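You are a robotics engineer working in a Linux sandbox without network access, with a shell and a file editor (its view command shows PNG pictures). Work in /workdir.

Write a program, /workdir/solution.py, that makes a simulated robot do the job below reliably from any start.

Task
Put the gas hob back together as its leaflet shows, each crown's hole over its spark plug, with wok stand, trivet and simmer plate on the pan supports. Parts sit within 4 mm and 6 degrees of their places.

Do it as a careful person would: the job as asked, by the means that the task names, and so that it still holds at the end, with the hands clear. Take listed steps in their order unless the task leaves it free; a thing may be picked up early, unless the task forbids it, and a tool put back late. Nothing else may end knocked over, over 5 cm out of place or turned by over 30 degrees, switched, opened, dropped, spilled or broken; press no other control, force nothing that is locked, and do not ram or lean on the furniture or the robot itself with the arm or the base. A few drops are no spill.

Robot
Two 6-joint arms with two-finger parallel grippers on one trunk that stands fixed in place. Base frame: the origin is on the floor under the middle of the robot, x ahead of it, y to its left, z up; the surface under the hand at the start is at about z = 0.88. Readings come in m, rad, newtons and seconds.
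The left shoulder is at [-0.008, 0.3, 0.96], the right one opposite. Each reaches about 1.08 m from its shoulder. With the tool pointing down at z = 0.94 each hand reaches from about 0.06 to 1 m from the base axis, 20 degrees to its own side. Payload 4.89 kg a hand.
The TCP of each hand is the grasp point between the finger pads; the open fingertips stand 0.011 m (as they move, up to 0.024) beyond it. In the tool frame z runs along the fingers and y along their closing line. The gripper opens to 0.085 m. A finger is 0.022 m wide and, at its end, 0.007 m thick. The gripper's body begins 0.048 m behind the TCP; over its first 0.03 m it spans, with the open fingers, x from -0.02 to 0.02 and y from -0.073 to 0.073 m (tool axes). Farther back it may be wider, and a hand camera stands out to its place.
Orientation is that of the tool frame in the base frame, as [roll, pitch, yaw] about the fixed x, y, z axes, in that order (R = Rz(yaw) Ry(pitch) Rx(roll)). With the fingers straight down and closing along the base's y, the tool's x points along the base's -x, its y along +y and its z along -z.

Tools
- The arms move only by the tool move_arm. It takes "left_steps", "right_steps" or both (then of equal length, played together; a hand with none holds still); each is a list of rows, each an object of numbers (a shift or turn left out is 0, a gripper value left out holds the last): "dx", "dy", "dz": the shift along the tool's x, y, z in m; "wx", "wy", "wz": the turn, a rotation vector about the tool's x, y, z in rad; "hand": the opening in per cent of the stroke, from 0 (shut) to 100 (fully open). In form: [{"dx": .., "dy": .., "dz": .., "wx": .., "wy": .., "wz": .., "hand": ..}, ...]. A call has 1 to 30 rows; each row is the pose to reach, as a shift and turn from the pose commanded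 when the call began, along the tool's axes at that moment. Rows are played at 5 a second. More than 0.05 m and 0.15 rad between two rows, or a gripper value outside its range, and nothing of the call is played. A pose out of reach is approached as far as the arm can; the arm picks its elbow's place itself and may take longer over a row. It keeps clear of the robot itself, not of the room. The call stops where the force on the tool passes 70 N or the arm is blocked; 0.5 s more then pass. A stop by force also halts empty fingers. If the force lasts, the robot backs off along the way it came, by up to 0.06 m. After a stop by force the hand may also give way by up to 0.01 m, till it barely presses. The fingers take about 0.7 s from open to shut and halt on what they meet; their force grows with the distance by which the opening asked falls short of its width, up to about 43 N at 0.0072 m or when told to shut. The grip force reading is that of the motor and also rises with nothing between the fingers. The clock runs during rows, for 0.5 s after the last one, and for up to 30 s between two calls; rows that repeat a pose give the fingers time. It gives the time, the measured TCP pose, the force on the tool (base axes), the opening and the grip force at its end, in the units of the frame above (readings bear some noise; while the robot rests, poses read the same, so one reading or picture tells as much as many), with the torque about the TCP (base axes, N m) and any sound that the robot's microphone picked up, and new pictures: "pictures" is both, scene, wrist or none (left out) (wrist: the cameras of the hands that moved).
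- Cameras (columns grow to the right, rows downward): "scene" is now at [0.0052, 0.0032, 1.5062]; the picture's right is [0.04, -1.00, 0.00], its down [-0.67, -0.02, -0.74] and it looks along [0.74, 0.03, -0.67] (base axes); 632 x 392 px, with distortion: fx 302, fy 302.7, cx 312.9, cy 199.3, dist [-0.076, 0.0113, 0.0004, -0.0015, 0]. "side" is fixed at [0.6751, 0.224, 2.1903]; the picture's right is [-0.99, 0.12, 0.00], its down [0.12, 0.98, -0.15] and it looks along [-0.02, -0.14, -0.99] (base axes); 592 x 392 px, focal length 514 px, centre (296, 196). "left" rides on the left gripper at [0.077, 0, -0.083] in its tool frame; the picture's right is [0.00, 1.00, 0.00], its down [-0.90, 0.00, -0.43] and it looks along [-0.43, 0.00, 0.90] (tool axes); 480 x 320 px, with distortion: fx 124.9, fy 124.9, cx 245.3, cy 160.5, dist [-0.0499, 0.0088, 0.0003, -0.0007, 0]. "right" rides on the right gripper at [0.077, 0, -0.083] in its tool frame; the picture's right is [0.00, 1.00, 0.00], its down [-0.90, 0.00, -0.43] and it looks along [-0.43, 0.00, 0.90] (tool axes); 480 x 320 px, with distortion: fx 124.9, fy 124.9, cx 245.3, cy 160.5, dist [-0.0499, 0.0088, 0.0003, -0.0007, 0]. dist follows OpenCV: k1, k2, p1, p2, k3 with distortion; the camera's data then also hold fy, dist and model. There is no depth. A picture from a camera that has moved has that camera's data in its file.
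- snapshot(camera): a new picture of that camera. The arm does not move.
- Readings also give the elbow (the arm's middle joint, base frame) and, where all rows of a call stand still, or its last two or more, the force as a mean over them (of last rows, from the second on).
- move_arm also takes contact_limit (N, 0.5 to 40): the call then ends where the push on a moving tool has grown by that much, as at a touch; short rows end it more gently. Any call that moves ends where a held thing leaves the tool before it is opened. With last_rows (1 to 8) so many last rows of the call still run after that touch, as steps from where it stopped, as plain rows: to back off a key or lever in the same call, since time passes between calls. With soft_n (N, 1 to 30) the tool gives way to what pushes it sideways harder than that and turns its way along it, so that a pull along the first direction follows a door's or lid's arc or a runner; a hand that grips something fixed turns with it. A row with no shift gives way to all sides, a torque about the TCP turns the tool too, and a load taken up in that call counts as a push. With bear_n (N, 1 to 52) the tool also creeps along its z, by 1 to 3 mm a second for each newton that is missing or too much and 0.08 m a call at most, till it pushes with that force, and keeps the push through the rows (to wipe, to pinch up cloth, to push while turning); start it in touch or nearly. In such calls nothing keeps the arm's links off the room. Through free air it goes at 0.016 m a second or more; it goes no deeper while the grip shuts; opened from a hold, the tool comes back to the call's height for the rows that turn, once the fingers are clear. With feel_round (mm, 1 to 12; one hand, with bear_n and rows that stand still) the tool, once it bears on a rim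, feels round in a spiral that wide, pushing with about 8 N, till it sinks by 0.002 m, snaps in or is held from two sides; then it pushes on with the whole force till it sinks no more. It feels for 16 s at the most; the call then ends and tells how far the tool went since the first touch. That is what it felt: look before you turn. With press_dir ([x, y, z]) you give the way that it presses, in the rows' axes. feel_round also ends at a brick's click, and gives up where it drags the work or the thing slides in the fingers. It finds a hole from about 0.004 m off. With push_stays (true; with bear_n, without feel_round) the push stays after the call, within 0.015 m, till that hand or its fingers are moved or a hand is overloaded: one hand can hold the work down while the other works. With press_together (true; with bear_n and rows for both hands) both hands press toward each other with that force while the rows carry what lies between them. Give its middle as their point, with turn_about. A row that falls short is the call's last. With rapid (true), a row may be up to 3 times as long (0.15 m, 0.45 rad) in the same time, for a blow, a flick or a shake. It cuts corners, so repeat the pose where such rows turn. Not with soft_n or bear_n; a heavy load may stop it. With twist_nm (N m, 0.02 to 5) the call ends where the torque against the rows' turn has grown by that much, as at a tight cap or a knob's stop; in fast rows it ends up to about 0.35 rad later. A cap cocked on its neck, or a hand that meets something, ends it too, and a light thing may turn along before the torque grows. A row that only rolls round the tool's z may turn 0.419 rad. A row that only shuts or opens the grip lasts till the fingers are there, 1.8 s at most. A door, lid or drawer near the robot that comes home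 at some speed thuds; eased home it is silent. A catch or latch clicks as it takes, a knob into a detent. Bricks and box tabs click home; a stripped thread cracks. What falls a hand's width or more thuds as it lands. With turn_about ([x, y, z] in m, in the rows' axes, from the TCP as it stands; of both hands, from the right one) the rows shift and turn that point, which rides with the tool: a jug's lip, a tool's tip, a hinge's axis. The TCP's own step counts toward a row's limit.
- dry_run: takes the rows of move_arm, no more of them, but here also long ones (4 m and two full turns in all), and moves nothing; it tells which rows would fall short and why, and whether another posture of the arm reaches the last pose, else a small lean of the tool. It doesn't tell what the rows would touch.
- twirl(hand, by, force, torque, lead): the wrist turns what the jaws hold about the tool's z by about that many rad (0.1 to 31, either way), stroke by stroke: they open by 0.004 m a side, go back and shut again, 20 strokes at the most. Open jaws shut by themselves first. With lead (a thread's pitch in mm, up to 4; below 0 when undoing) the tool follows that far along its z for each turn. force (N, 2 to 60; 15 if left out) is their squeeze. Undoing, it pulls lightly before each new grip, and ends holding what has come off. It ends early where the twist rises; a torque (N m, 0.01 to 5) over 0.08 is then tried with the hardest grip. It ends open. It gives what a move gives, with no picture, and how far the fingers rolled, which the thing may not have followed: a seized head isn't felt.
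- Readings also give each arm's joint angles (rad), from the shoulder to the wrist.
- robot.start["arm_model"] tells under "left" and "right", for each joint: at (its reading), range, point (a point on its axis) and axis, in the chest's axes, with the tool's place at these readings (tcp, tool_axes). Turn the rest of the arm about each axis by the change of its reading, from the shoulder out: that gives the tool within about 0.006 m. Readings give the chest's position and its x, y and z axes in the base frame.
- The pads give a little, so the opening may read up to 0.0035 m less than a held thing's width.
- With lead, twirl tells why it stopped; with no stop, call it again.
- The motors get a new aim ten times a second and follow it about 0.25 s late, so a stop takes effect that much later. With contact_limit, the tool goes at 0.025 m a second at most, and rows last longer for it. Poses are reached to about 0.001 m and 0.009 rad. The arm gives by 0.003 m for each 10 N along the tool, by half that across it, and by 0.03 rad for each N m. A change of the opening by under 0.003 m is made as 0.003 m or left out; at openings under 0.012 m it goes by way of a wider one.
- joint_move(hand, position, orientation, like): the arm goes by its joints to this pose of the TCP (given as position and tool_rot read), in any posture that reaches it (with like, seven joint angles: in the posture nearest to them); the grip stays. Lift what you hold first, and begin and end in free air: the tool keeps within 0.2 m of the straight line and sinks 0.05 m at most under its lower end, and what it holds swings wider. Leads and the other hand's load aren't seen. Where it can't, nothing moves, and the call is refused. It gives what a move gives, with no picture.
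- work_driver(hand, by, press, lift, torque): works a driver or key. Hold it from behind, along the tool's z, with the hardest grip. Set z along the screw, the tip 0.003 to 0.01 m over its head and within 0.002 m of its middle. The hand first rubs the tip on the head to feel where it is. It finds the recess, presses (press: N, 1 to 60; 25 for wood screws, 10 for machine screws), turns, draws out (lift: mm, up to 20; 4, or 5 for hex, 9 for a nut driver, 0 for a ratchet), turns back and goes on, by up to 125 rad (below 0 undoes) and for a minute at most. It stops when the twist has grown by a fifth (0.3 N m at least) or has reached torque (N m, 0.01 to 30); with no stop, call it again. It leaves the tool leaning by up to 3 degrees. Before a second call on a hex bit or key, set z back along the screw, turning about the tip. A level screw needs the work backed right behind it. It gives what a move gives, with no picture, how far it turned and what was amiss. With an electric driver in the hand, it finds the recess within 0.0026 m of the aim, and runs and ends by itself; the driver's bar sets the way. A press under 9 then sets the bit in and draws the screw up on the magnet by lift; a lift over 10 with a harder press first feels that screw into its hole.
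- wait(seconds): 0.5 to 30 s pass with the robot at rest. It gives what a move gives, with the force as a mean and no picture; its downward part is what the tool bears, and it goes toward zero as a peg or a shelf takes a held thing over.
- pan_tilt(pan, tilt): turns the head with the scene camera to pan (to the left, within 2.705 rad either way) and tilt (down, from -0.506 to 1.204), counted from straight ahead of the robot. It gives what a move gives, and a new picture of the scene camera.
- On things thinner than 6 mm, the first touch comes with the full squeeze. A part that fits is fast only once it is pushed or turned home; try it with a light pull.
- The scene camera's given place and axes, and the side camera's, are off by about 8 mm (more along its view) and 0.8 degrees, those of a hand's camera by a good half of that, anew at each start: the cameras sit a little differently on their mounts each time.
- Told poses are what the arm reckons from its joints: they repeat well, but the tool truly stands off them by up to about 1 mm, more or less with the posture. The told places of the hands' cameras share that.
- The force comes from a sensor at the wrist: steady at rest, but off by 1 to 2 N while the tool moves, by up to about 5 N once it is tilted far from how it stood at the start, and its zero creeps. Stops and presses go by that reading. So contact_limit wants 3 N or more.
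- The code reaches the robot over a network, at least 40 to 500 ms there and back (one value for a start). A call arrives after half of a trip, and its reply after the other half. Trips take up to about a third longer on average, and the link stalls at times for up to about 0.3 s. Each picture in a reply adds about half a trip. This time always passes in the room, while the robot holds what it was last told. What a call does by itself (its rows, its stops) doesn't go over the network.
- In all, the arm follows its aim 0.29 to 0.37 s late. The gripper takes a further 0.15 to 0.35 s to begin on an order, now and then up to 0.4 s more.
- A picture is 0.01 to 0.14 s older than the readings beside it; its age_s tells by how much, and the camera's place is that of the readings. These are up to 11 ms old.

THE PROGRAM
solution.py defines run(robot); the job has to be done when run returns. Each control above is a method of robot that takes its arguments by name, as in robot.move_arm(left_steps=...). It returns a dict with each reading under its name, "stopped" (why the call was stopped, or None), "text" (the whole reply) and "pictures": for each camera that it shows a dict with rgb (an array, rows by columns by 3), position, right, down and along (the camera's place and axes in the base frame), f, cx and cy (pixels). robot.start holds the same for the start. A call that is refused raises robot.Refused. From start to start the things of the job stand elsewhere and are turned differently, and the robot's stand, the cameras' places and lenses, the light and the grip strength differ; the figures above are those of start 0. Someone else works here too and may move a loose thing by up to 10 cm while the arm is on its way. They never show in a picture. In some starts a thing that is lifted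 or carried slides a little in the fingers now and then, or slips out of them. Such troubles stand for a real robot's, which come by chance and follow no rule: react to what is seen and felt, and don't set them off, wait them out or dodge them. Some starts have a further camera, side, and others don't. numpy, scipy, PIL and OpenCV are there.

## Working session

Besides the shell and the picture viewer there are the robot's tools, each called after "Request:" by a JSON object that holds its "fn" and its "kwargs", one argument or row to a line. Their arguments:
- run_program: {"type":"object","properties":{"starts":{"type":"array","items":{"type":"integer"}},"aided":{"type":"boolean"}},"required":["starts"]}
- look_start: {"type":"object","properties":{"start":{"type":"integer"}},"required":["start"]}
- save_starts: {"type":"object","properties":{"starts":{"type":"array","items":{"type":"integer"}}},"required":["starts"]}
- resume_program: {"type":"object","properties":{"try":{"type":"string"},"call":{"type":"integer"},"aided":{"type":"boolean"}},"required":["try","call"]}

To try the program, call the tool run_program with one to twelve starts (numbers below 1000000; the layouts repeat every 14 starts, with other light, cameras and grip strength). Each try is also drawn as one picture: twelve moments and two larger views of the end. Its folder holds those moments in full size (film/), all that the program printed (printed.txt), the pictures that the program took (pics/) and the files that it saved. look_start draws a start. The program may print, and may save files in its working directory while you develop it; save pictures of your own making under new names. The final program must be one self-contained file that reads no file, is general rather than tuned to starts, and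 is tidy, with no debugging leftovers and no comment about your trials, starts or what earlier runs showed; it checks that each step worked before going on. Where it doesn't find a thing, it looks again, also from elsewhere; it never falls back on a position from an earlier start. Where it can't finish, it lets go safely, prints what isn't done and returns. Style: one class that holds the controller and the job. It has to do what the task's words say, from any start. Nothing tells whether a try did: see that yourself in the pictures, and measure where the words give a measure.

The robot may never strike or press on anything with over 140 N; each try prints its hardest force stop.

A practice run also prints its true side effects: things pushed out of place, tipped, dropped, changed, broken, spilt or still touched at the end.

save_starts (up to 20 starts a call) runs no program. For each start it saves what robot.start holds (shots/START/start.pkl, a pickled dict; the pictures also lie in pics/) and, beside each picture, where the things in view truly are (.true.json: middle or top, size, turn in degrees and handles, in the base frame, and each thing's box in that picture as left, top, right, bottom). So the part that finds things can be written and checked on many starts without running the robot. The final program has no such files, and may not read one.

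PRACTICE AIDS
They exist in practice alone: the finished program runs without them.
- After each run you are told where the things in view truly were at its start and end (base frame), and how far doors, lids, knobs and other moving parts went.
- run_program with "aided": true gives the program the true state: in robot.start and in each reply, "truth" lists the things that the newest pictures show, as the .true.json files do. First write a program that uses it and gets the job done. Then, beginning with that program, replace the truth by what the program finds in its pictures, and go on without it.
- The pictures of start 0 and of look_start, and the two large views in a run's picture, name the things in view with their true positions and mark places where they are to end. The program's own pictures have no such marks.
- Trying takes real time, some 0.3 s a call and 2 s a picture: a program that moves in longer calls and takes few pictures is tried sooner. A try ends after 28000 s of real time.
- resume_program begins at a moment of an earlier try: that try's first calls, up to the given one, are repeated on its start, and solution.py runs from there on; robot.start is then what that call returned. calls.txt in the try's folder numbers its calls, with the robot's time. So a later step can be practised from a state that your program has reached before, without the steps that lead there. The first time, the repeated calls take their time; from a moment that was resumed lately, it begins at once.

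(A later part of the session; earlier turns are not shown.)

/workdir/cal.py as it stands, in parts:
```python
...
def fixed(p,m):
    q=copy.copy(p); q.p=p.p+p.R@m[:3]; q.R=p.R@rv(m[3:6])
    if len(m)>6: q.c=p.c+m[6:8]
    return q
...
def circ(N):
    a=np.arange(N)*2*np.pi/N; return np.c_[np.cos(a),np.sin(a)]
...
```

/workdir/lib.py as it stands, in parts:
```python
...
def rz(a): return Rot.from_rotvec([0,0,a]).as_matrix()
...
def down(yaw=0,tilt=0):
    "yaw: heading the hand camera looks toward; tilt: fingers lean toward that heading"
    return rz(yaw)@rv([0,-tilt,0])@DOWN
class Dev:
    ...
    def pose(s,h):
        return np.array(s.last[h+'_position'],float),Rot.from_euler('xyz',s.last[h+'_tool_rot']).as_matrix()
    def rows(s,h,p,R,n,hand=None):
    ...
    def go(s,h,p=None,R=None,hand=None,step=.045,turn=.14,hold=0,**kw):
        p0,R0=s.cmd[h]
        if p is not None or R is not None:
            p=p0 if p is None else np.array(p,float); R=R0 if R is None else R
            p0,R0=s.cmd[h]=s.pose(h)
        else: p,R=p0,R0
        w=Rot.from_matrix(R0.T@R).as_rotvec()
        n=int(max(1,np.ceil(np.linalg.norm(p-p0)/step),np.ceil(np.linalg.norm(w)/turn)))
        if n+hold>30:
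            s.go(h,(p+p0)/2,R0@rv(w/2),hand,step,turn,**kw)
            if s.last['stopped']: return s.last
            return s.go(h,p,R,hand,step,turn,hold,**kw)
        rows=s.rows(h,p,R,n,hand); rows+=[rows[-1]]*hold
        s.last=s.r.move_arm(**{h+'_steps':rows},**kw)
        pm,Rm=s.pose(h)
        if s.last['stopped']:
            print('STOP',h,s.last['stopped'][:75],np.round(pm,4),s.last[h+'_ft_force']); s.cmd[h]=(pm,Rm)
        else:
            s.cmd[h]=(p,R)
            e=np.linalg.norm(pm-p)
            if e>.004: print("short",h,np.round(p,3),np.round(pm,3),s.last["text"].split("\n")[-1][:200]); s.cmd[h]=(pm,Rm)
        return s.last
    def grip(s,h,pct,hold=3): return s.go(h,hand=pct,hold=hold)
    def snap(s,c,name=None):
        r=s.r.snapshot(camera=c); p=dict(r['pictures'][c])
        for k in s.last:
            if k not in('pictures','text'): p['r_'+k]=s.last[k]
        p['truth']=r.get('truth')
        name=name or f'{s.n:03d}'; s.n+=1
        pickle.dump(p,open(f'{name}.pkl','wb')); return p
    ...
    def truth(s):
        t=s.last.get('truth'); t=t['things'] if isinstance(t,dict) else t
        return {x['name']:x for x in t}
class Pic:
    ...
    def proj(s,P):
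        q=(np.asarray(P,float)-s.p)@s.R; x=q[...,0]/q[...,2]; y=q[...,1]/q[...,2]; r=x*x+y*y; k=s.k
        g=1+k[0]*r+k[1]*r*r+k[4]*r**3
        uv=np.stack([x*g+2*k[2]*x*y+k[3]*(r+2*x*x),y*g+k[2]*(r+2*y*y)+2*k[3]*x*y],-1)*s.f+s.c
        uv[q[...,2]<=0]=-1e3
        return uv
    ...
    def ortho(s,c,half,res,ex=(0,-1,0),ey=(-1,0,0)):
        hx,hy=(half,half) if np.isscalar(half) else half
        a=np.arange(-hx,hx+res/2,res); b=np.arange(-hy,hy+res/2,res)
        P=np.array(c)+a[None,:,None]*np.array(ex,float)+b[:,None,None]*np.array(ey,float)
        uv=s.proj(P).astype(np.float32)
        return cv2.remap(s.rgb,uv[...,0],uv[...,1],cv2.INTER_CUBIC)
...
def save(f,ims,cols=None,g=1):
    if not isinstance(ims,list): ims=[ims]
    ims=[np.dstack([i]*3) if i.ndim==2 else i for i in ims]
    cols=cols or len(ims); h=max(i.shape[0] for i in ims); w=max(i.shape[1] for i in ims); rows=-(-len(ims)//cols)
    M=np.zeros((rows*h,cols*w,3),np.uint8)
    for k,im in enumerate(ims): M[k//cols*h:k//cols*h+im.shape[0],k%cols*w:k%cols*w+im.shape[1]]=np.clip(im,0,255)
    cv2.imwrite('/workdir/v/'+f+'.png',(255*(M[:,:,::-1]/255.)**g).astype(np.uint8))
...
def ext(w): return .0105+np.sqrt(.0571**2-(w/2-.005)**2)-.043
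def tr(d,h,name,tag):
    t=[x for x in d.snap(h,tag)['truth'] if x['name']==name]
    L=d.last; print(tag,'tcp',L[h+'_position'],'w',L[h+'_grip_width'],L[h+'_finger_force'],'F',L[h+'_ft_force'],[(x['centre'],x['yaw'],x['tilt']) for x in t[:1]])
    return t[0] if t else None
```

```bash
cd /workdir; python3 - <<'E'
s=open('lib.py').read()
s=s.replace("""            p0,R0=s.cmd[h]=s.pose(h)
""","""            if np.linalg.norm(s.pose(h)[0]-p0)<.0015 or np.linalg.norm(s.last[h+'_ft_force'])<3: p0,R0=s.cmd[h]=s.pose(h)
""").replace("if e>.004: print(\"short\"","if e>.004 and np.linalg.norm(s.last[h+'_ft_force'])<4: print(\"short\"")
open('lib.py','w').write(s)
E
cat > solution.py <<'E'
import sys,os; sys.path.insert(0,'/workdir')
from lib import *
def run(robot):
    d=Dev(robot); T=d.truth(); h='right'; B=np.array([-.0007,.0013,0])
    d.go('left',[.42,.3,1.25],down(-1.57,1.45))
    name='large burner crown'; c=np.array(T[name]['centre'])+B
    R=down(0.5); u=np.array([np.cos(.5),np.sin(.5),0]); P=c-.028*u; P[2]=.886+ext(.085)
    d.go(h,np.r_[P[:2],.95],R,hand=100); d.go(h,P+[0,0,.02],R); d.go(h,P,R,step=.005); d.go(h,P,R);  tr(d,h,name,'cr_a')
    P=P+.003*u; d.go(h,P,R,step=.002); tr(d,h,name,'cr_a2')
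    d.grip(h,94,4); tr(d,h,name,'cr_b')
    d.grip(h,85,4); tr(d,h,name,'cr_b2')
    d.go(h,P+[0,0,.03],R,step=.005); t=tr(d,h,name,'cr_c')
    if t['centre'][2]>.9:
        d.go(h,[.7,.05,1.0],R); d.go(h,[.42-.025,0,1.2],down(0)); tr(d,h,name,'cr_d')
        d.go('left',[.42,.075,1.26]); d.snap('left','cr_s0'); d.go('left',[.42,.065,1.17]); d.snap('left','cr_s1'); d.go('left',[.42,.3,1.25])
        d.go(h,[.7,.05,1.0],R); d.go(h,P+[0,0,.03],R)
    d.go(h,P,R,step=.005); d.grip(h,100); d.go(h,P-.005*u,R); d.go(h,P+[0,0,.05]-.005*u,R); tr(d,h,name,'cr_e')
    name='large burner cap'; c=np.array(T[name]['centre'])+B
    for k in range(2):
        R=down(1.57); P=c+[0,.041,0]; P[2]=.881+ext(.085)
        d.go(h,np.r_[P[:2],.93],R,hand=100); d.go(h,P+[0,0,.01],R); d.go(h,P,R,step=.003); d.go(h,P,R);
        P[1]-=[.008,.06][k]; d.go(h,P,R,step=.002,**[{},dict(contact_limit=10)][k]); tr(d,h,name,f'cap{k}_a'); P=d.pose(h)[0]
        d.grip(h,95,4); t=tr(d,h,name,f'cap{k}_b')
        d.go(h,P+[0,0.005,.01],R,step=.002); t=tr(d,h,name,f'cap{k}_c')
        d.go(h,P+[0,0.005,.03],R,step=.005); t=tr(d,h,name,f'cap{k}_d')
        d.go(h,P+[0,0.005,.002],R,step=.005); d.grip(h,100); d.go(h,P+[0,0.01,.04],R); t=tr(d,h,name,f'cap{k}_e'); c=np.array(t['centre'])+B
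E
```

```text
(no output)
```

Request:
{"fn": "run_program", "kwargs": {
  "starts": [0],
  "aided": true
}}

```text
start 0: the program ran to its end; ended at 76 s after 52 calls; force stops 0; side effects: none; picture: runs/008_start0/film.png
truly, at the start (base frame, m): medium burner crown middle [0.909, 0.172, 0.889], turned 86.0 degrees; medium burner cap middle [0.809, -0.062, 0.882], turned -90.0 degrees; wok burner crown middle [0.665, 0.255, 0.891], turned -98.0 degrees; wok centre cap middle [0.613, 0.06, 0.882], turned -90.0 degrees; wok burner ring middle [0.615, -0.028, 0.883], turned -90.0 degrees; large burner crown middle [0.795, 0.094, 0.889], turned -153.0 degrees; large burner cap middle [0.738, -0.013, 0.882], turned -90.0 degrees; small burner crown middle [0.536, 0.148, 0.89], turned -10.0 degrees; small burner cap middle [0.839, -0.002, 0.882], turned -90.0 degrees; left pan support middle [1.031, -0.28, 1.077], turned -89.0 degrees; right pan support middle [1.031, -0.56, 1.078], turned -90.0 degrees; wok stand middle [0.4, 0.252, 0.901], turned -77.0 degrees; brass trivet middle [0.454, 0.015, 0.888], turned -93.0 degrees; simmer plate middle [0.364, 0.103, 0.89], turned 133.0 degrees
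truly, at the end (base frame, m): medium burner crown middle [0.909, 0.172, 0.889], turned 86.0 degrees; medium burner cap middle [0.824, -0.065, 0.882], turned -82.0 degrees; wok burner crown middle [0.665, 0.255, 0.891], turned -98.0 degrees; wok centre cap middle [0.613, 0.06, 0.882], turned -90.0 degrees; wok burner ring middle [0.615, -0.028, 0.883], turned -90.0 degrees; large burner crown middle [0.806, 0.1, 0.889], turned -147.0 degrees; large burner cap middle [0.738, -0.052, 0.882], turned -98.0 degrees; small burner crown middle [0.536, 0.148, 0.89], turned -10.0 degrees; small burner cap middle [0.839, -0.002, 0.882], turned -90.0 degrees; left pan support middle [1.031, -0.28, 1.077], turned -89.0 degrees; right pan support middle [1.031, -0.56, 1.078], turned -90.0 degrees; wok stand middle [0.4, 0.252, 0.901], turned -77.0 degrees; brass trivet middle [0.454, 0.015, 0.888], turned -93.0 degrees; simmer plate middle [0.364, 0.103, 0.89], turned 133.0 degrees; soap bar middle [0.659, 0.143, 0.893], turned -36.0 degrees; steel wool scourer middle [0.786, 0.183, 0.896]
cr_a tcp [0.7702, 0.0821, 0.8963] w 0.0852 0.0 F [0.0, 1.1, -0.4] [([0.795, 0.094, 0.889], -153.0, 0)]
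cr_a2 tcp [0.7724, 0.0835, 0.8964] w 0.0852 0.3 F [-0.1, 0.6, -0.1] [([0.795, 0.094, 0.889], -153.0, 0)]
STOP right stopped in row 3 (right hand): the held thing left the tool; the commanded  [0.7724 0.0833 0.897 ] [-0.4, 0.8, 0.0]
cr_b tcp [0.7724, 0.0833, 0.897] w 0.0801 0.1 F [-0.4, 0.8, 0.0] [([0.806, 0.1, 0.889], -147.0, 0)]
cr_b2 tcp [0.7724, 0.0833, 0.8971] w 0.0729 0.0 F [-0.4, 0.8, 0.2] [([0.806, 0.1, 0.889], -147.0, 0)]
cr_c tcp [0.7725, 0.0833, 0.9263] w 0.0729 0.0 F [0.8, 0.0, -0.1] [([0.806, 0.1, 0.889], -147.0, 0)]
cr_e tcp [0.7681, 0.0815, 0.947] w 0.0849 0.0 F [0.5, 0.7, -0.4] [([0.806, 0.1, 0.889], -147.0, 0)]
cap0_a tcp [0.737, 0.0217, 0.8911] w 0.0852 0.2 F [-0.4, 1.8, 0.1] [([0.737, -0.015, 0.882], -90.0, 0)]
cap0_b tcp [0.7381, 0.022, 0.8923] w 0.0819 0.8 F [0.5, 0.2, 2.9] [([0.738, -0.02, 0.882], -91.0, 0)]
cap0_c tcp [0.7366, 0.0266, 0.8999] w 0.0816 0.2 F [0.2, -0.1, 0.0] [([0.738, -0.02, 0.882], -91.0, 0)]
cap0_d tcp [0.7365, 0.0266, 0.9215] w 0.0816 0.2 F [0.1, 0.2, -0.9] [([0.738, -0.02, 0.882], -91.0, 0)]
cap0_e tcp [0.7364, 0.0317, 0.9309] w 0.0852 0.1 F [-0.3, 0.3, -0.8] [([0.738, -0.02, 0.882], -91.0, 0)]
STOP right stopped in row 8 (right hand): the force on the tool changed by as much as  [ 0.7371 -0.0162  0.8916] [0.4, 2.3, -1.4]
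cap1_a tcp [0.7371, -0.0162, 0.8916] w 0.0855 0.6 F [0.4, 2.3, -1.4] [([0.738, -0.053, 0.882], -93.0, 0)]
cap1_b tcp [0.7372, -0.0151, 0.8926] w 0.0837 16.4 F [-0.8, 2.9, 2.8] [([0.738, -0.053, 0.882], -95.0, 0)]
STOP right stopped in row 5 (right hand): the held thing left the tool; the commanded  [ 0.7377 -0.0129  0.9004] [0.2, 0.0, -0.5]
cap1_c tcp [0.7377, -0.0129, 0.9004] w 0.0852 0.1 F [0.2, 0.0, -0.5] [([0.738, -0.052, 0.882], -98.0, 0)]
cap1_d tcp [0.7372, -0.0105, 0.9215] w 0.0813 0.1 F [-0.4, 0.9, -0.7] [([0.738, -0.052, 0.882], -98.0, 0)]
cap1_e tcp [0.7367, -0.0064, 0.9311] w 0.0852 0.0 F [-0.4, 0.0, -0.5] [([0.738, -0.052, 0.882], -98.0, 0)]
```

```bash
cd /workdir; head -9 runs/008_start0/printed.txt | cut -c1-170
```

```text
cr_a tcp [0.7702, 0.0821, 0.8963] w 0.0852 0.0 F [0.0, 1.1, -0.4] [([0.795, 0.094, 0.889], -153.0, 0)]
cr_a2 tcp [0.7724, 0.0835, 0.8964] w 0.0852 0.3 F [-0.1, 0.6, -0.1] [([0.795, 0.094, 0.889], -153.0, 0)]
STOP right stopped in row 3 (right hand): the held thing left the tool; the commanded  [0.7724 0.0833 0.897 ] [-0.4, 0.8, 0.0]
cr_b tcp [0.7724, 0.0833, 0.897] w 0.0801 0.1 F [-0.4, 0.8, 0.0] [([0.806, 0.1, 0.889], -147.0, 0)]
cr_b2 tcp [0.7724, 0.0833, 0.8971] w 0.0729 0.0 F [-0.4, 0.8, 0.2] [([0.806, 0.1, 0.889], -147.0, 0)]
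cr_c tcp [0.7725, 0.0833, 0.9263] w 0.0729 0.0 F [0.8, 0.0, -0.1] [([0.806, 0.1, 0.889], -147.0, 0)]
cr_e tcp [0.7681, 0.0815, 0.947] w 0.0849 0.0 F [0.5, 0.7, -0.4] [([0.806, 0.1, 0.889], -147.0, 0)]
cap0_a tcp [0.737, 0.0217, 0.8911] w 0.0852 0.2 F [-0.4, 1.8, 0.1] [([0.737, -0.015, 0.882], -90.0, 0)]
cap0_b tcp [0.7381, 0.022, 0.8923] w 0.0819 0.8 F [0.5, 0.2, 2.9] [([0.738, -0.02, 0.882], -91.0, 0)]
```

```bash
cd /workdir; cat > solution.py <<'E'
import sys,os; sys.path.insert(0,'/workdir')
from lib import *
def run(robot):
    d=Dev(robot); T=d.truth(); h='right'; B=np.array([-.0007,.0013,0])
    d.go('left',[.3,.35,1.3],down(0))
    name='large burner crown'; c=np.array(T[name]['centre'])+B
    for j,(yaw,t,back,z) in enumerate([(0.5,.45,.05,.975),(0.5,.45,.08,.975),(0.5,.75,.10,.94),(0.6,.9,.11,.922),(1.2,.3,.04,.99)]):
        R=down(yaw,t); u=np.array([np.cos(yaw),np.sin(yaw),0]); cam=np.r_[c[:2],z]-back*u; P=cam-R@np.array([.077,0,-.083])
        if j==0: d.go(h,P+[-.05,-.03,.06],R)
        d.go(h,P,R); d.snap(h,f'lc{j}')
    d.go(h,[.7,0,1.0],down(.5))
    def fr(name,off,yaw,wopen,w,ztip,dz):
        c=np.array(T[name]['centre'])+B; R=down(yaw); P=c+rz(yaw)@np.r_[off,0]; P[2]=ztip+ext(w); n=name.replace(' ','_')
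        d.go(h,np.r_[P[:2],.97],R,hand=wopen/.00085); d.go(h,P+[0,0,.015],R); d.go(h,P,R,step=.005)
        d.grip(h,(w-.002)/.00085,4); print(name)
        for k in range(8):
            P[2]-=dz/8; d.go(h,P,R,hold=1); L=d.last; print('  ',L[h+'_position'][2],L[h+'_grip_width'],L[h+'_finger_force'],L[h+'_ft_force'])
        P[2]+=dz; d.go(h,P,R); d.grip(h,wopen/.00085); d.go(h,np.r_[P[:2],.97],R)
    fr('small burner crown',(0,0),.8,.065,.047,.893,.018)
    fr('brass trivet',(0,-.047),0,.025,.0087,.891,.018)
    # probe the large crown near its middle with one corner of the shut fingers
    R=down(.5); d.go(h,np.r_[c[:2],.97],R,hand=0); d.go(h,np.r_[c[:2],.93],R); d.go(h,np.r_[c[:2],.91],R,step=.001,contact_limit=4); tr(d,h,name,'probe')
    d.go(h,np.r_[c[:2],.97],R); d.go(h,[.72,.09,.97],R); d.go(h,[.72,.075,.912],R); d.go(h,[.72,.075,.895],R,step=.001,contact_limit=4); tr(d,h,name,'probe0')
    d.go(h,[.7,0,1.0],R,hand=100); d.go(h,[.42,-.3,1.25],down(1.57,1.45))
    h='left'; name='medium burner crown'; c=np.array(T[name]['centre']); R=down(-.3,.2); P=c+[0,0,.0]; P[2]=.884+ext(.065)
    d.go(h,[.8,.17,1.1],R); d.go(h,P+[0,0,.04],R,hand=95); d.go(h,P,R,step=.01); d.go(h,P,R); d.grip(h,0); tr(d,h,name,'m_in')
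    d.go(h,P+[0,0,.03],R); d.go(h,[.8,.17,1.05],R); d.go(h,[.42,0,1.2],down(-1.57,.2)); tr(d,h,name,'m_up')
    d.go('right',[.42,-.05,1.262]); d.snap('right','m_s0'); d.go('right',[.42,-.045,1.215]); d.snap('right','m_s1');d.go('right',[.42,-.03,1.16]); d.snap('right','m_s2')
E
```

```text
(no output)
```

Request:
{"fn": "run_program", "kwargs": {
  "starts": [0],
  "aided": true
}}

```text
start 0: the program ran to its end; ended at 110 s after 70 calls; force stops 0; side effects: crown medium is still touched; picture: runs/009_start0/film.png
truly, at the start (base frame, m): medium burner crown middle [0.909, 0.172, 0.889], turned 86.0 degrees; medium burner cap middle [0.809, -0.062, 0.882], turned -90.0 degrees; wok burner crown middle [0.665, 0.255, 0.891], turned -98.0 degrees; wok centre cap middle [0.613, 0.06, 0.882], turned -90.0 degrees; wok burner ring middle [0.615, -0.028, 0.883], turned -90.0 degrees; large burner crown middle [0.795, 0.094, 0.889], turned -153.0 degrees; large burner cap middle [0.738, -0.013, 0.882], turned -90.0 degrees; small burner crown middle [0.536, 0.148, 0.89], turned -10.0 degrees; small burner cap middle [0.839, -0.002, 0.882], turned -90.0 degrees; left pan support middle [1.031, -0.28, 1.077], turned -89.0 degrees; right pan support middle [1.031, -0.56, 1.078], turned -90.0 degrees; wok stand middle [0.4, 0.252, 0.901], turned -77.0 degrees; brass trivet middle [0.454, 0.015, 0.888], turned -93.0 degrees; simmer plate middle [0.364, 0.103, 0.89], turned 133.0 degrees
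truly, at the end (base frame, m): medium burner crown middle [0.42, 0.0, 1.187], turned 13.0 degrees; medium burner cap middle [0.809, -0.062, 0.882], turned -90.0 degrees; wok burner crown middle [0.665, 0.255, 0.891], turned -98.0 degrees; wok centre cap middle [0.613, 0.06, 0.882], turned -90.0 degrees; wok burner ring middle [0.615, -0.028, 0.883], turned -90.0 degrees; large burner crown middle [0.795, 0.093, 0.889], turned -153.0 degrees; large burner cap middle [0.738, -0.013, 0.882], turned -90.0 degrees; small burner crown middle [0.534, 0.149, 0.89], turned -10.0 degrees; small burner cap middle [0.839, -0.002, 0.882], turned -90.0 degrees; left pan support middle [1.031, -0.28, 1.077], turned -89.0 degrees; right pan support middle [1.031, -0.56, 1.078], turned -90.0 degrees; wok stand middle [0.4, 0.252, 0.901], turned -77.0 degrees; brass trivet middle [0.454, 0.014, 0.888], turned -93.0 degrees; simmer plate middle [0.364, 0.103, 0.89], turned 133.0 degrees; soap bar middle [0.659, 0.143, 0.893], turned -36.0 degrees
truly, parts that move: medium burner knob turns from 0 (shut) to 270 (open) degrees: 0 at the start, 0 to 0 on the way, 0 at the end; wok burner knob turns from 0 (shut) to 270 (open) degrees: 0 at the start, 0 to 0 on the way, 0 at the end
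small burner crown
   0.9153 0.0477 20.5 [0.7, -1.3, 5.2]
   0.9152 0.0477 19.3 [-1.4, -1.3, 9.2]
   0.9137 0.0477 20.0 [0.9, -1.6, 11.9]
   0.9122 0.0477 20.2 [1.1, -1.5, 11.9]
   0.9094 0.0477 20.5 [1.3, -0.8, 12.6]
   0.9075 0.0471 19.3 [1.5, -0.7, 12.4]
   0.9051 0.0471 19.4 [1.3, -1.3, 12.3]
   0.9034 0.0471 18.8 [0.7, -1.6, 12.3]
brass trivet
   0.9161 0.0087 31.7 [-1.6, -0.6, 6.8]
   0.9161 0.0087 31.5 [-2.5, -1.1, 11.3]
   0.9161 0.0087 31.3 [-3.5, -2.2, 16.1]
   0.9161 0.0087 31.7 [-4.4, -2.7, 20.8]
   0.9122 0.0087 21.1 [-2.2, -1.5, 17.4]
   0.9099 0.0087 20.6 [-0.3, -1.8, 18.0]
   0.9099 0.0087 20.7 [-3.7, -3.1, 23.3]
   0.9097 0.0087 21.3 [-4.8, -3.7, 28.0]
short right [0.794 0.095 0.97 ] [0.786 0.093 0.969] head pan, tilt: [0.035, 0.735]
STOP right stopped in row 14 (right hand): the force on the tool changed by as much as [0.7937 0.0951 0.9213] [0.2, -0.1, -0.2]
probe tcp [0.7937, 0.0951, 0.9213] w 0.0 31.3 F [0.2, -0.1, -0.2] [([0.795, 0.093, 0.889], -153.0, 0)]
short right [0.794 0.095 0.97 ] [0.793 0.095 0.945] head pan, tilt: [0.035, 0.735]
STOP right stopped in row 13 (right hand): the force on the tool changed by as much as [0.7206 0.075  0.904 ] [-0.1, -0.1, 0.9]
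probe0 tcp [0.7206, 0.075, 0.904] w 0.0 31.1 F [-0.1, -0.1, 0.9] [([0.795, 0.093, 0.889], -153.0, 0)]
m_in tcp [0.9085, 0.1725, 0.9023] w 0.0648 42.6 F [0.3, 0.2, 2.8] [([0.909, 0.173, 0.889], 86.0, 0)]
m_up tcp [0.4203, -0.0003, 1.2009] w 0.0648 42.2 F [-0.1, 0.0, -1.0] [([0.42, 0.0, 1.187], 13.0, 0)]
```

```bash
cd /workdir; R=runs/009_start0; head -3 $R/printed.txt | cut -c1-170; python3 - <<'E'
from cal import *
m=np.load('m0right.npy'); R='runs/009_start0/'
def view(q,c,half,N=220):
    a=np.array(c)-q.p; a/=np.linalg.norm(a); ex=np.cross(a,[0,0,1]); ex/=np.linalg.norm(ex); ey=np.cross(a,ex)
    return q.ortho(c,half,half/N,ex,ey)
ims=[view(fixed(Pic(R+f'lc{j}.pkl'),m),[.7935,.095,.893],.055) for j in range(5)]
ims+=[view(fixed(Pic(R+f'm_s{j}.pkl'),m),[.42,0,1.19],.045) for j in range(3)]
save('a',ims,4,.7)
E
```

```text
small burner crown
   0.9153 0.0477 20.5 [0.7, -1.3, 5.2]
   0.9152 0.0477 19.3 [-1.4, -1.3, 9.2]
```

View /workdir/v/a.png

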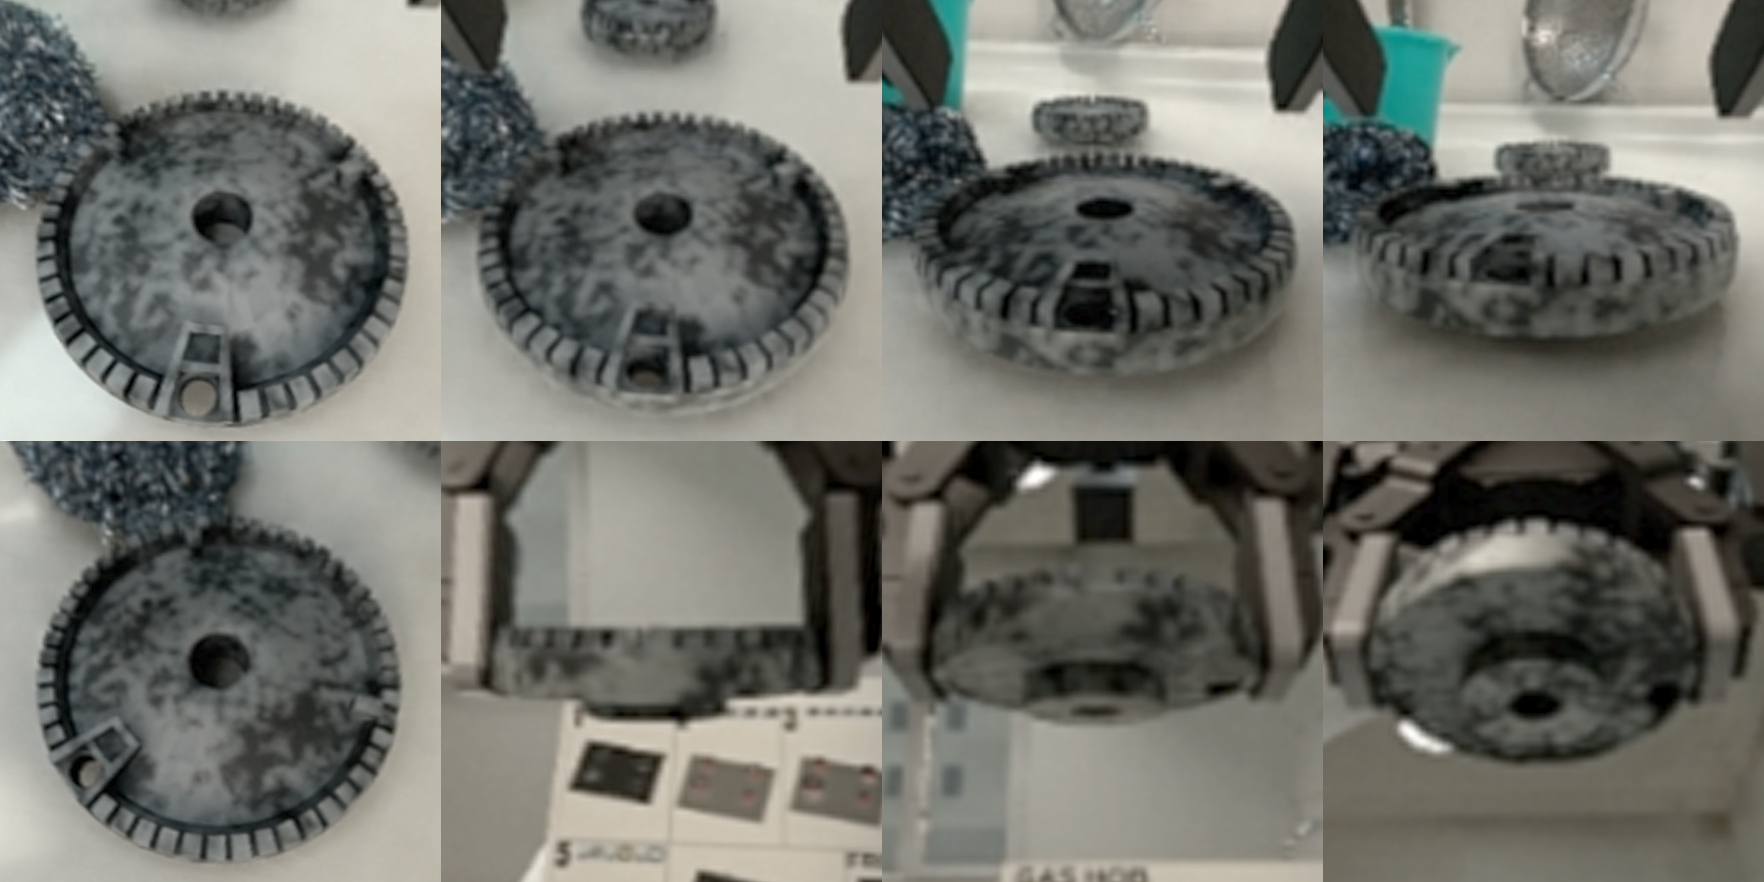

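```bash
cd /workdir
cat > t1.py <<'E'
from cal import *
m=np.load('m0right.npy'); R='runs/009_start0/'
Q=[fixed(Pic(R+f'lc{j}.pkl'),m) for j in (0,1,2,4)]
from scipy.ndimage import gaussian_filter
def pol(q,c,r,z):
    N=circ(360); P=np.dstack([c+N[:,None]*r[None,:,None],np.full((360,len(r)),z)]); uv=q.proj(P)
    g=map_coordinates(q.rgb.mean(2),[uv[...,1],uv[...,0]],order=3); return g-gaussian_filter1d(g,15,axis=0,mode='wrap')
c=np.array([.7935,.0945])
for r in np.arange(10,44,3):
    zs=np.arange(.886,.902,.0003); sc=[]
    for z in zs:
        G=[pol(q,c,(r+np.linspace(-1,1,3))/1e3,z).ravel() for q in Q]; sc.append(np.corrcoef(G)[np.triu_indices(4,1)].mean())
    print(r,round(zs[np.argmax(sc)],4),round(max(sc),2),end=' | ')
n=np.array([np.cos(.2443),0,-np.sin(.2443)]); up=np.array([np.sin(.2443),0,np.cos(.2443)])
C=np.array([1.0295,-.4195,1.0775])
def grid(im,hx,hy,res,step=.02):
    im=im.copy()
    for k in range(-int(hx/step),int(hx/step)+1):
        for j in range(-int(hy/step),int(hy/step)+1):
            cv2.circle(im,(int(round((hx+k*step)/res)),int(round((hy+j*step)/res))),1 if (k%5 or j%5) else 2,(255,0,0),-1)
    return im
ims=[]
for off in (-.014,.018):
  for f in ('ps05','ps00'):
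    ims.append(grid(fixed(Pic(f'runs/005_start0/{f}.pkl'),m).ortho(C+off*n,(.3,.22),.0006667,(0,-1,0),-up),.3,.22,.0006667))
save('a',ims,2,.7)
E
python3 t1.py
```

```text
10 0.8971 0.9 | 13 0.8971 0.94 | 16 0.8965 0.89 | 19 0.8959 0.92 | 22 0.8956 0.86 | 25 0.895 0.84 | 28 0.8941 0.75 | 31 0.8935 0.83 | 34 0.8935 0.67 | 37 0.898 0.61 | 40 0.8983 0.68 | 43 0.8974 0.54 | 
```

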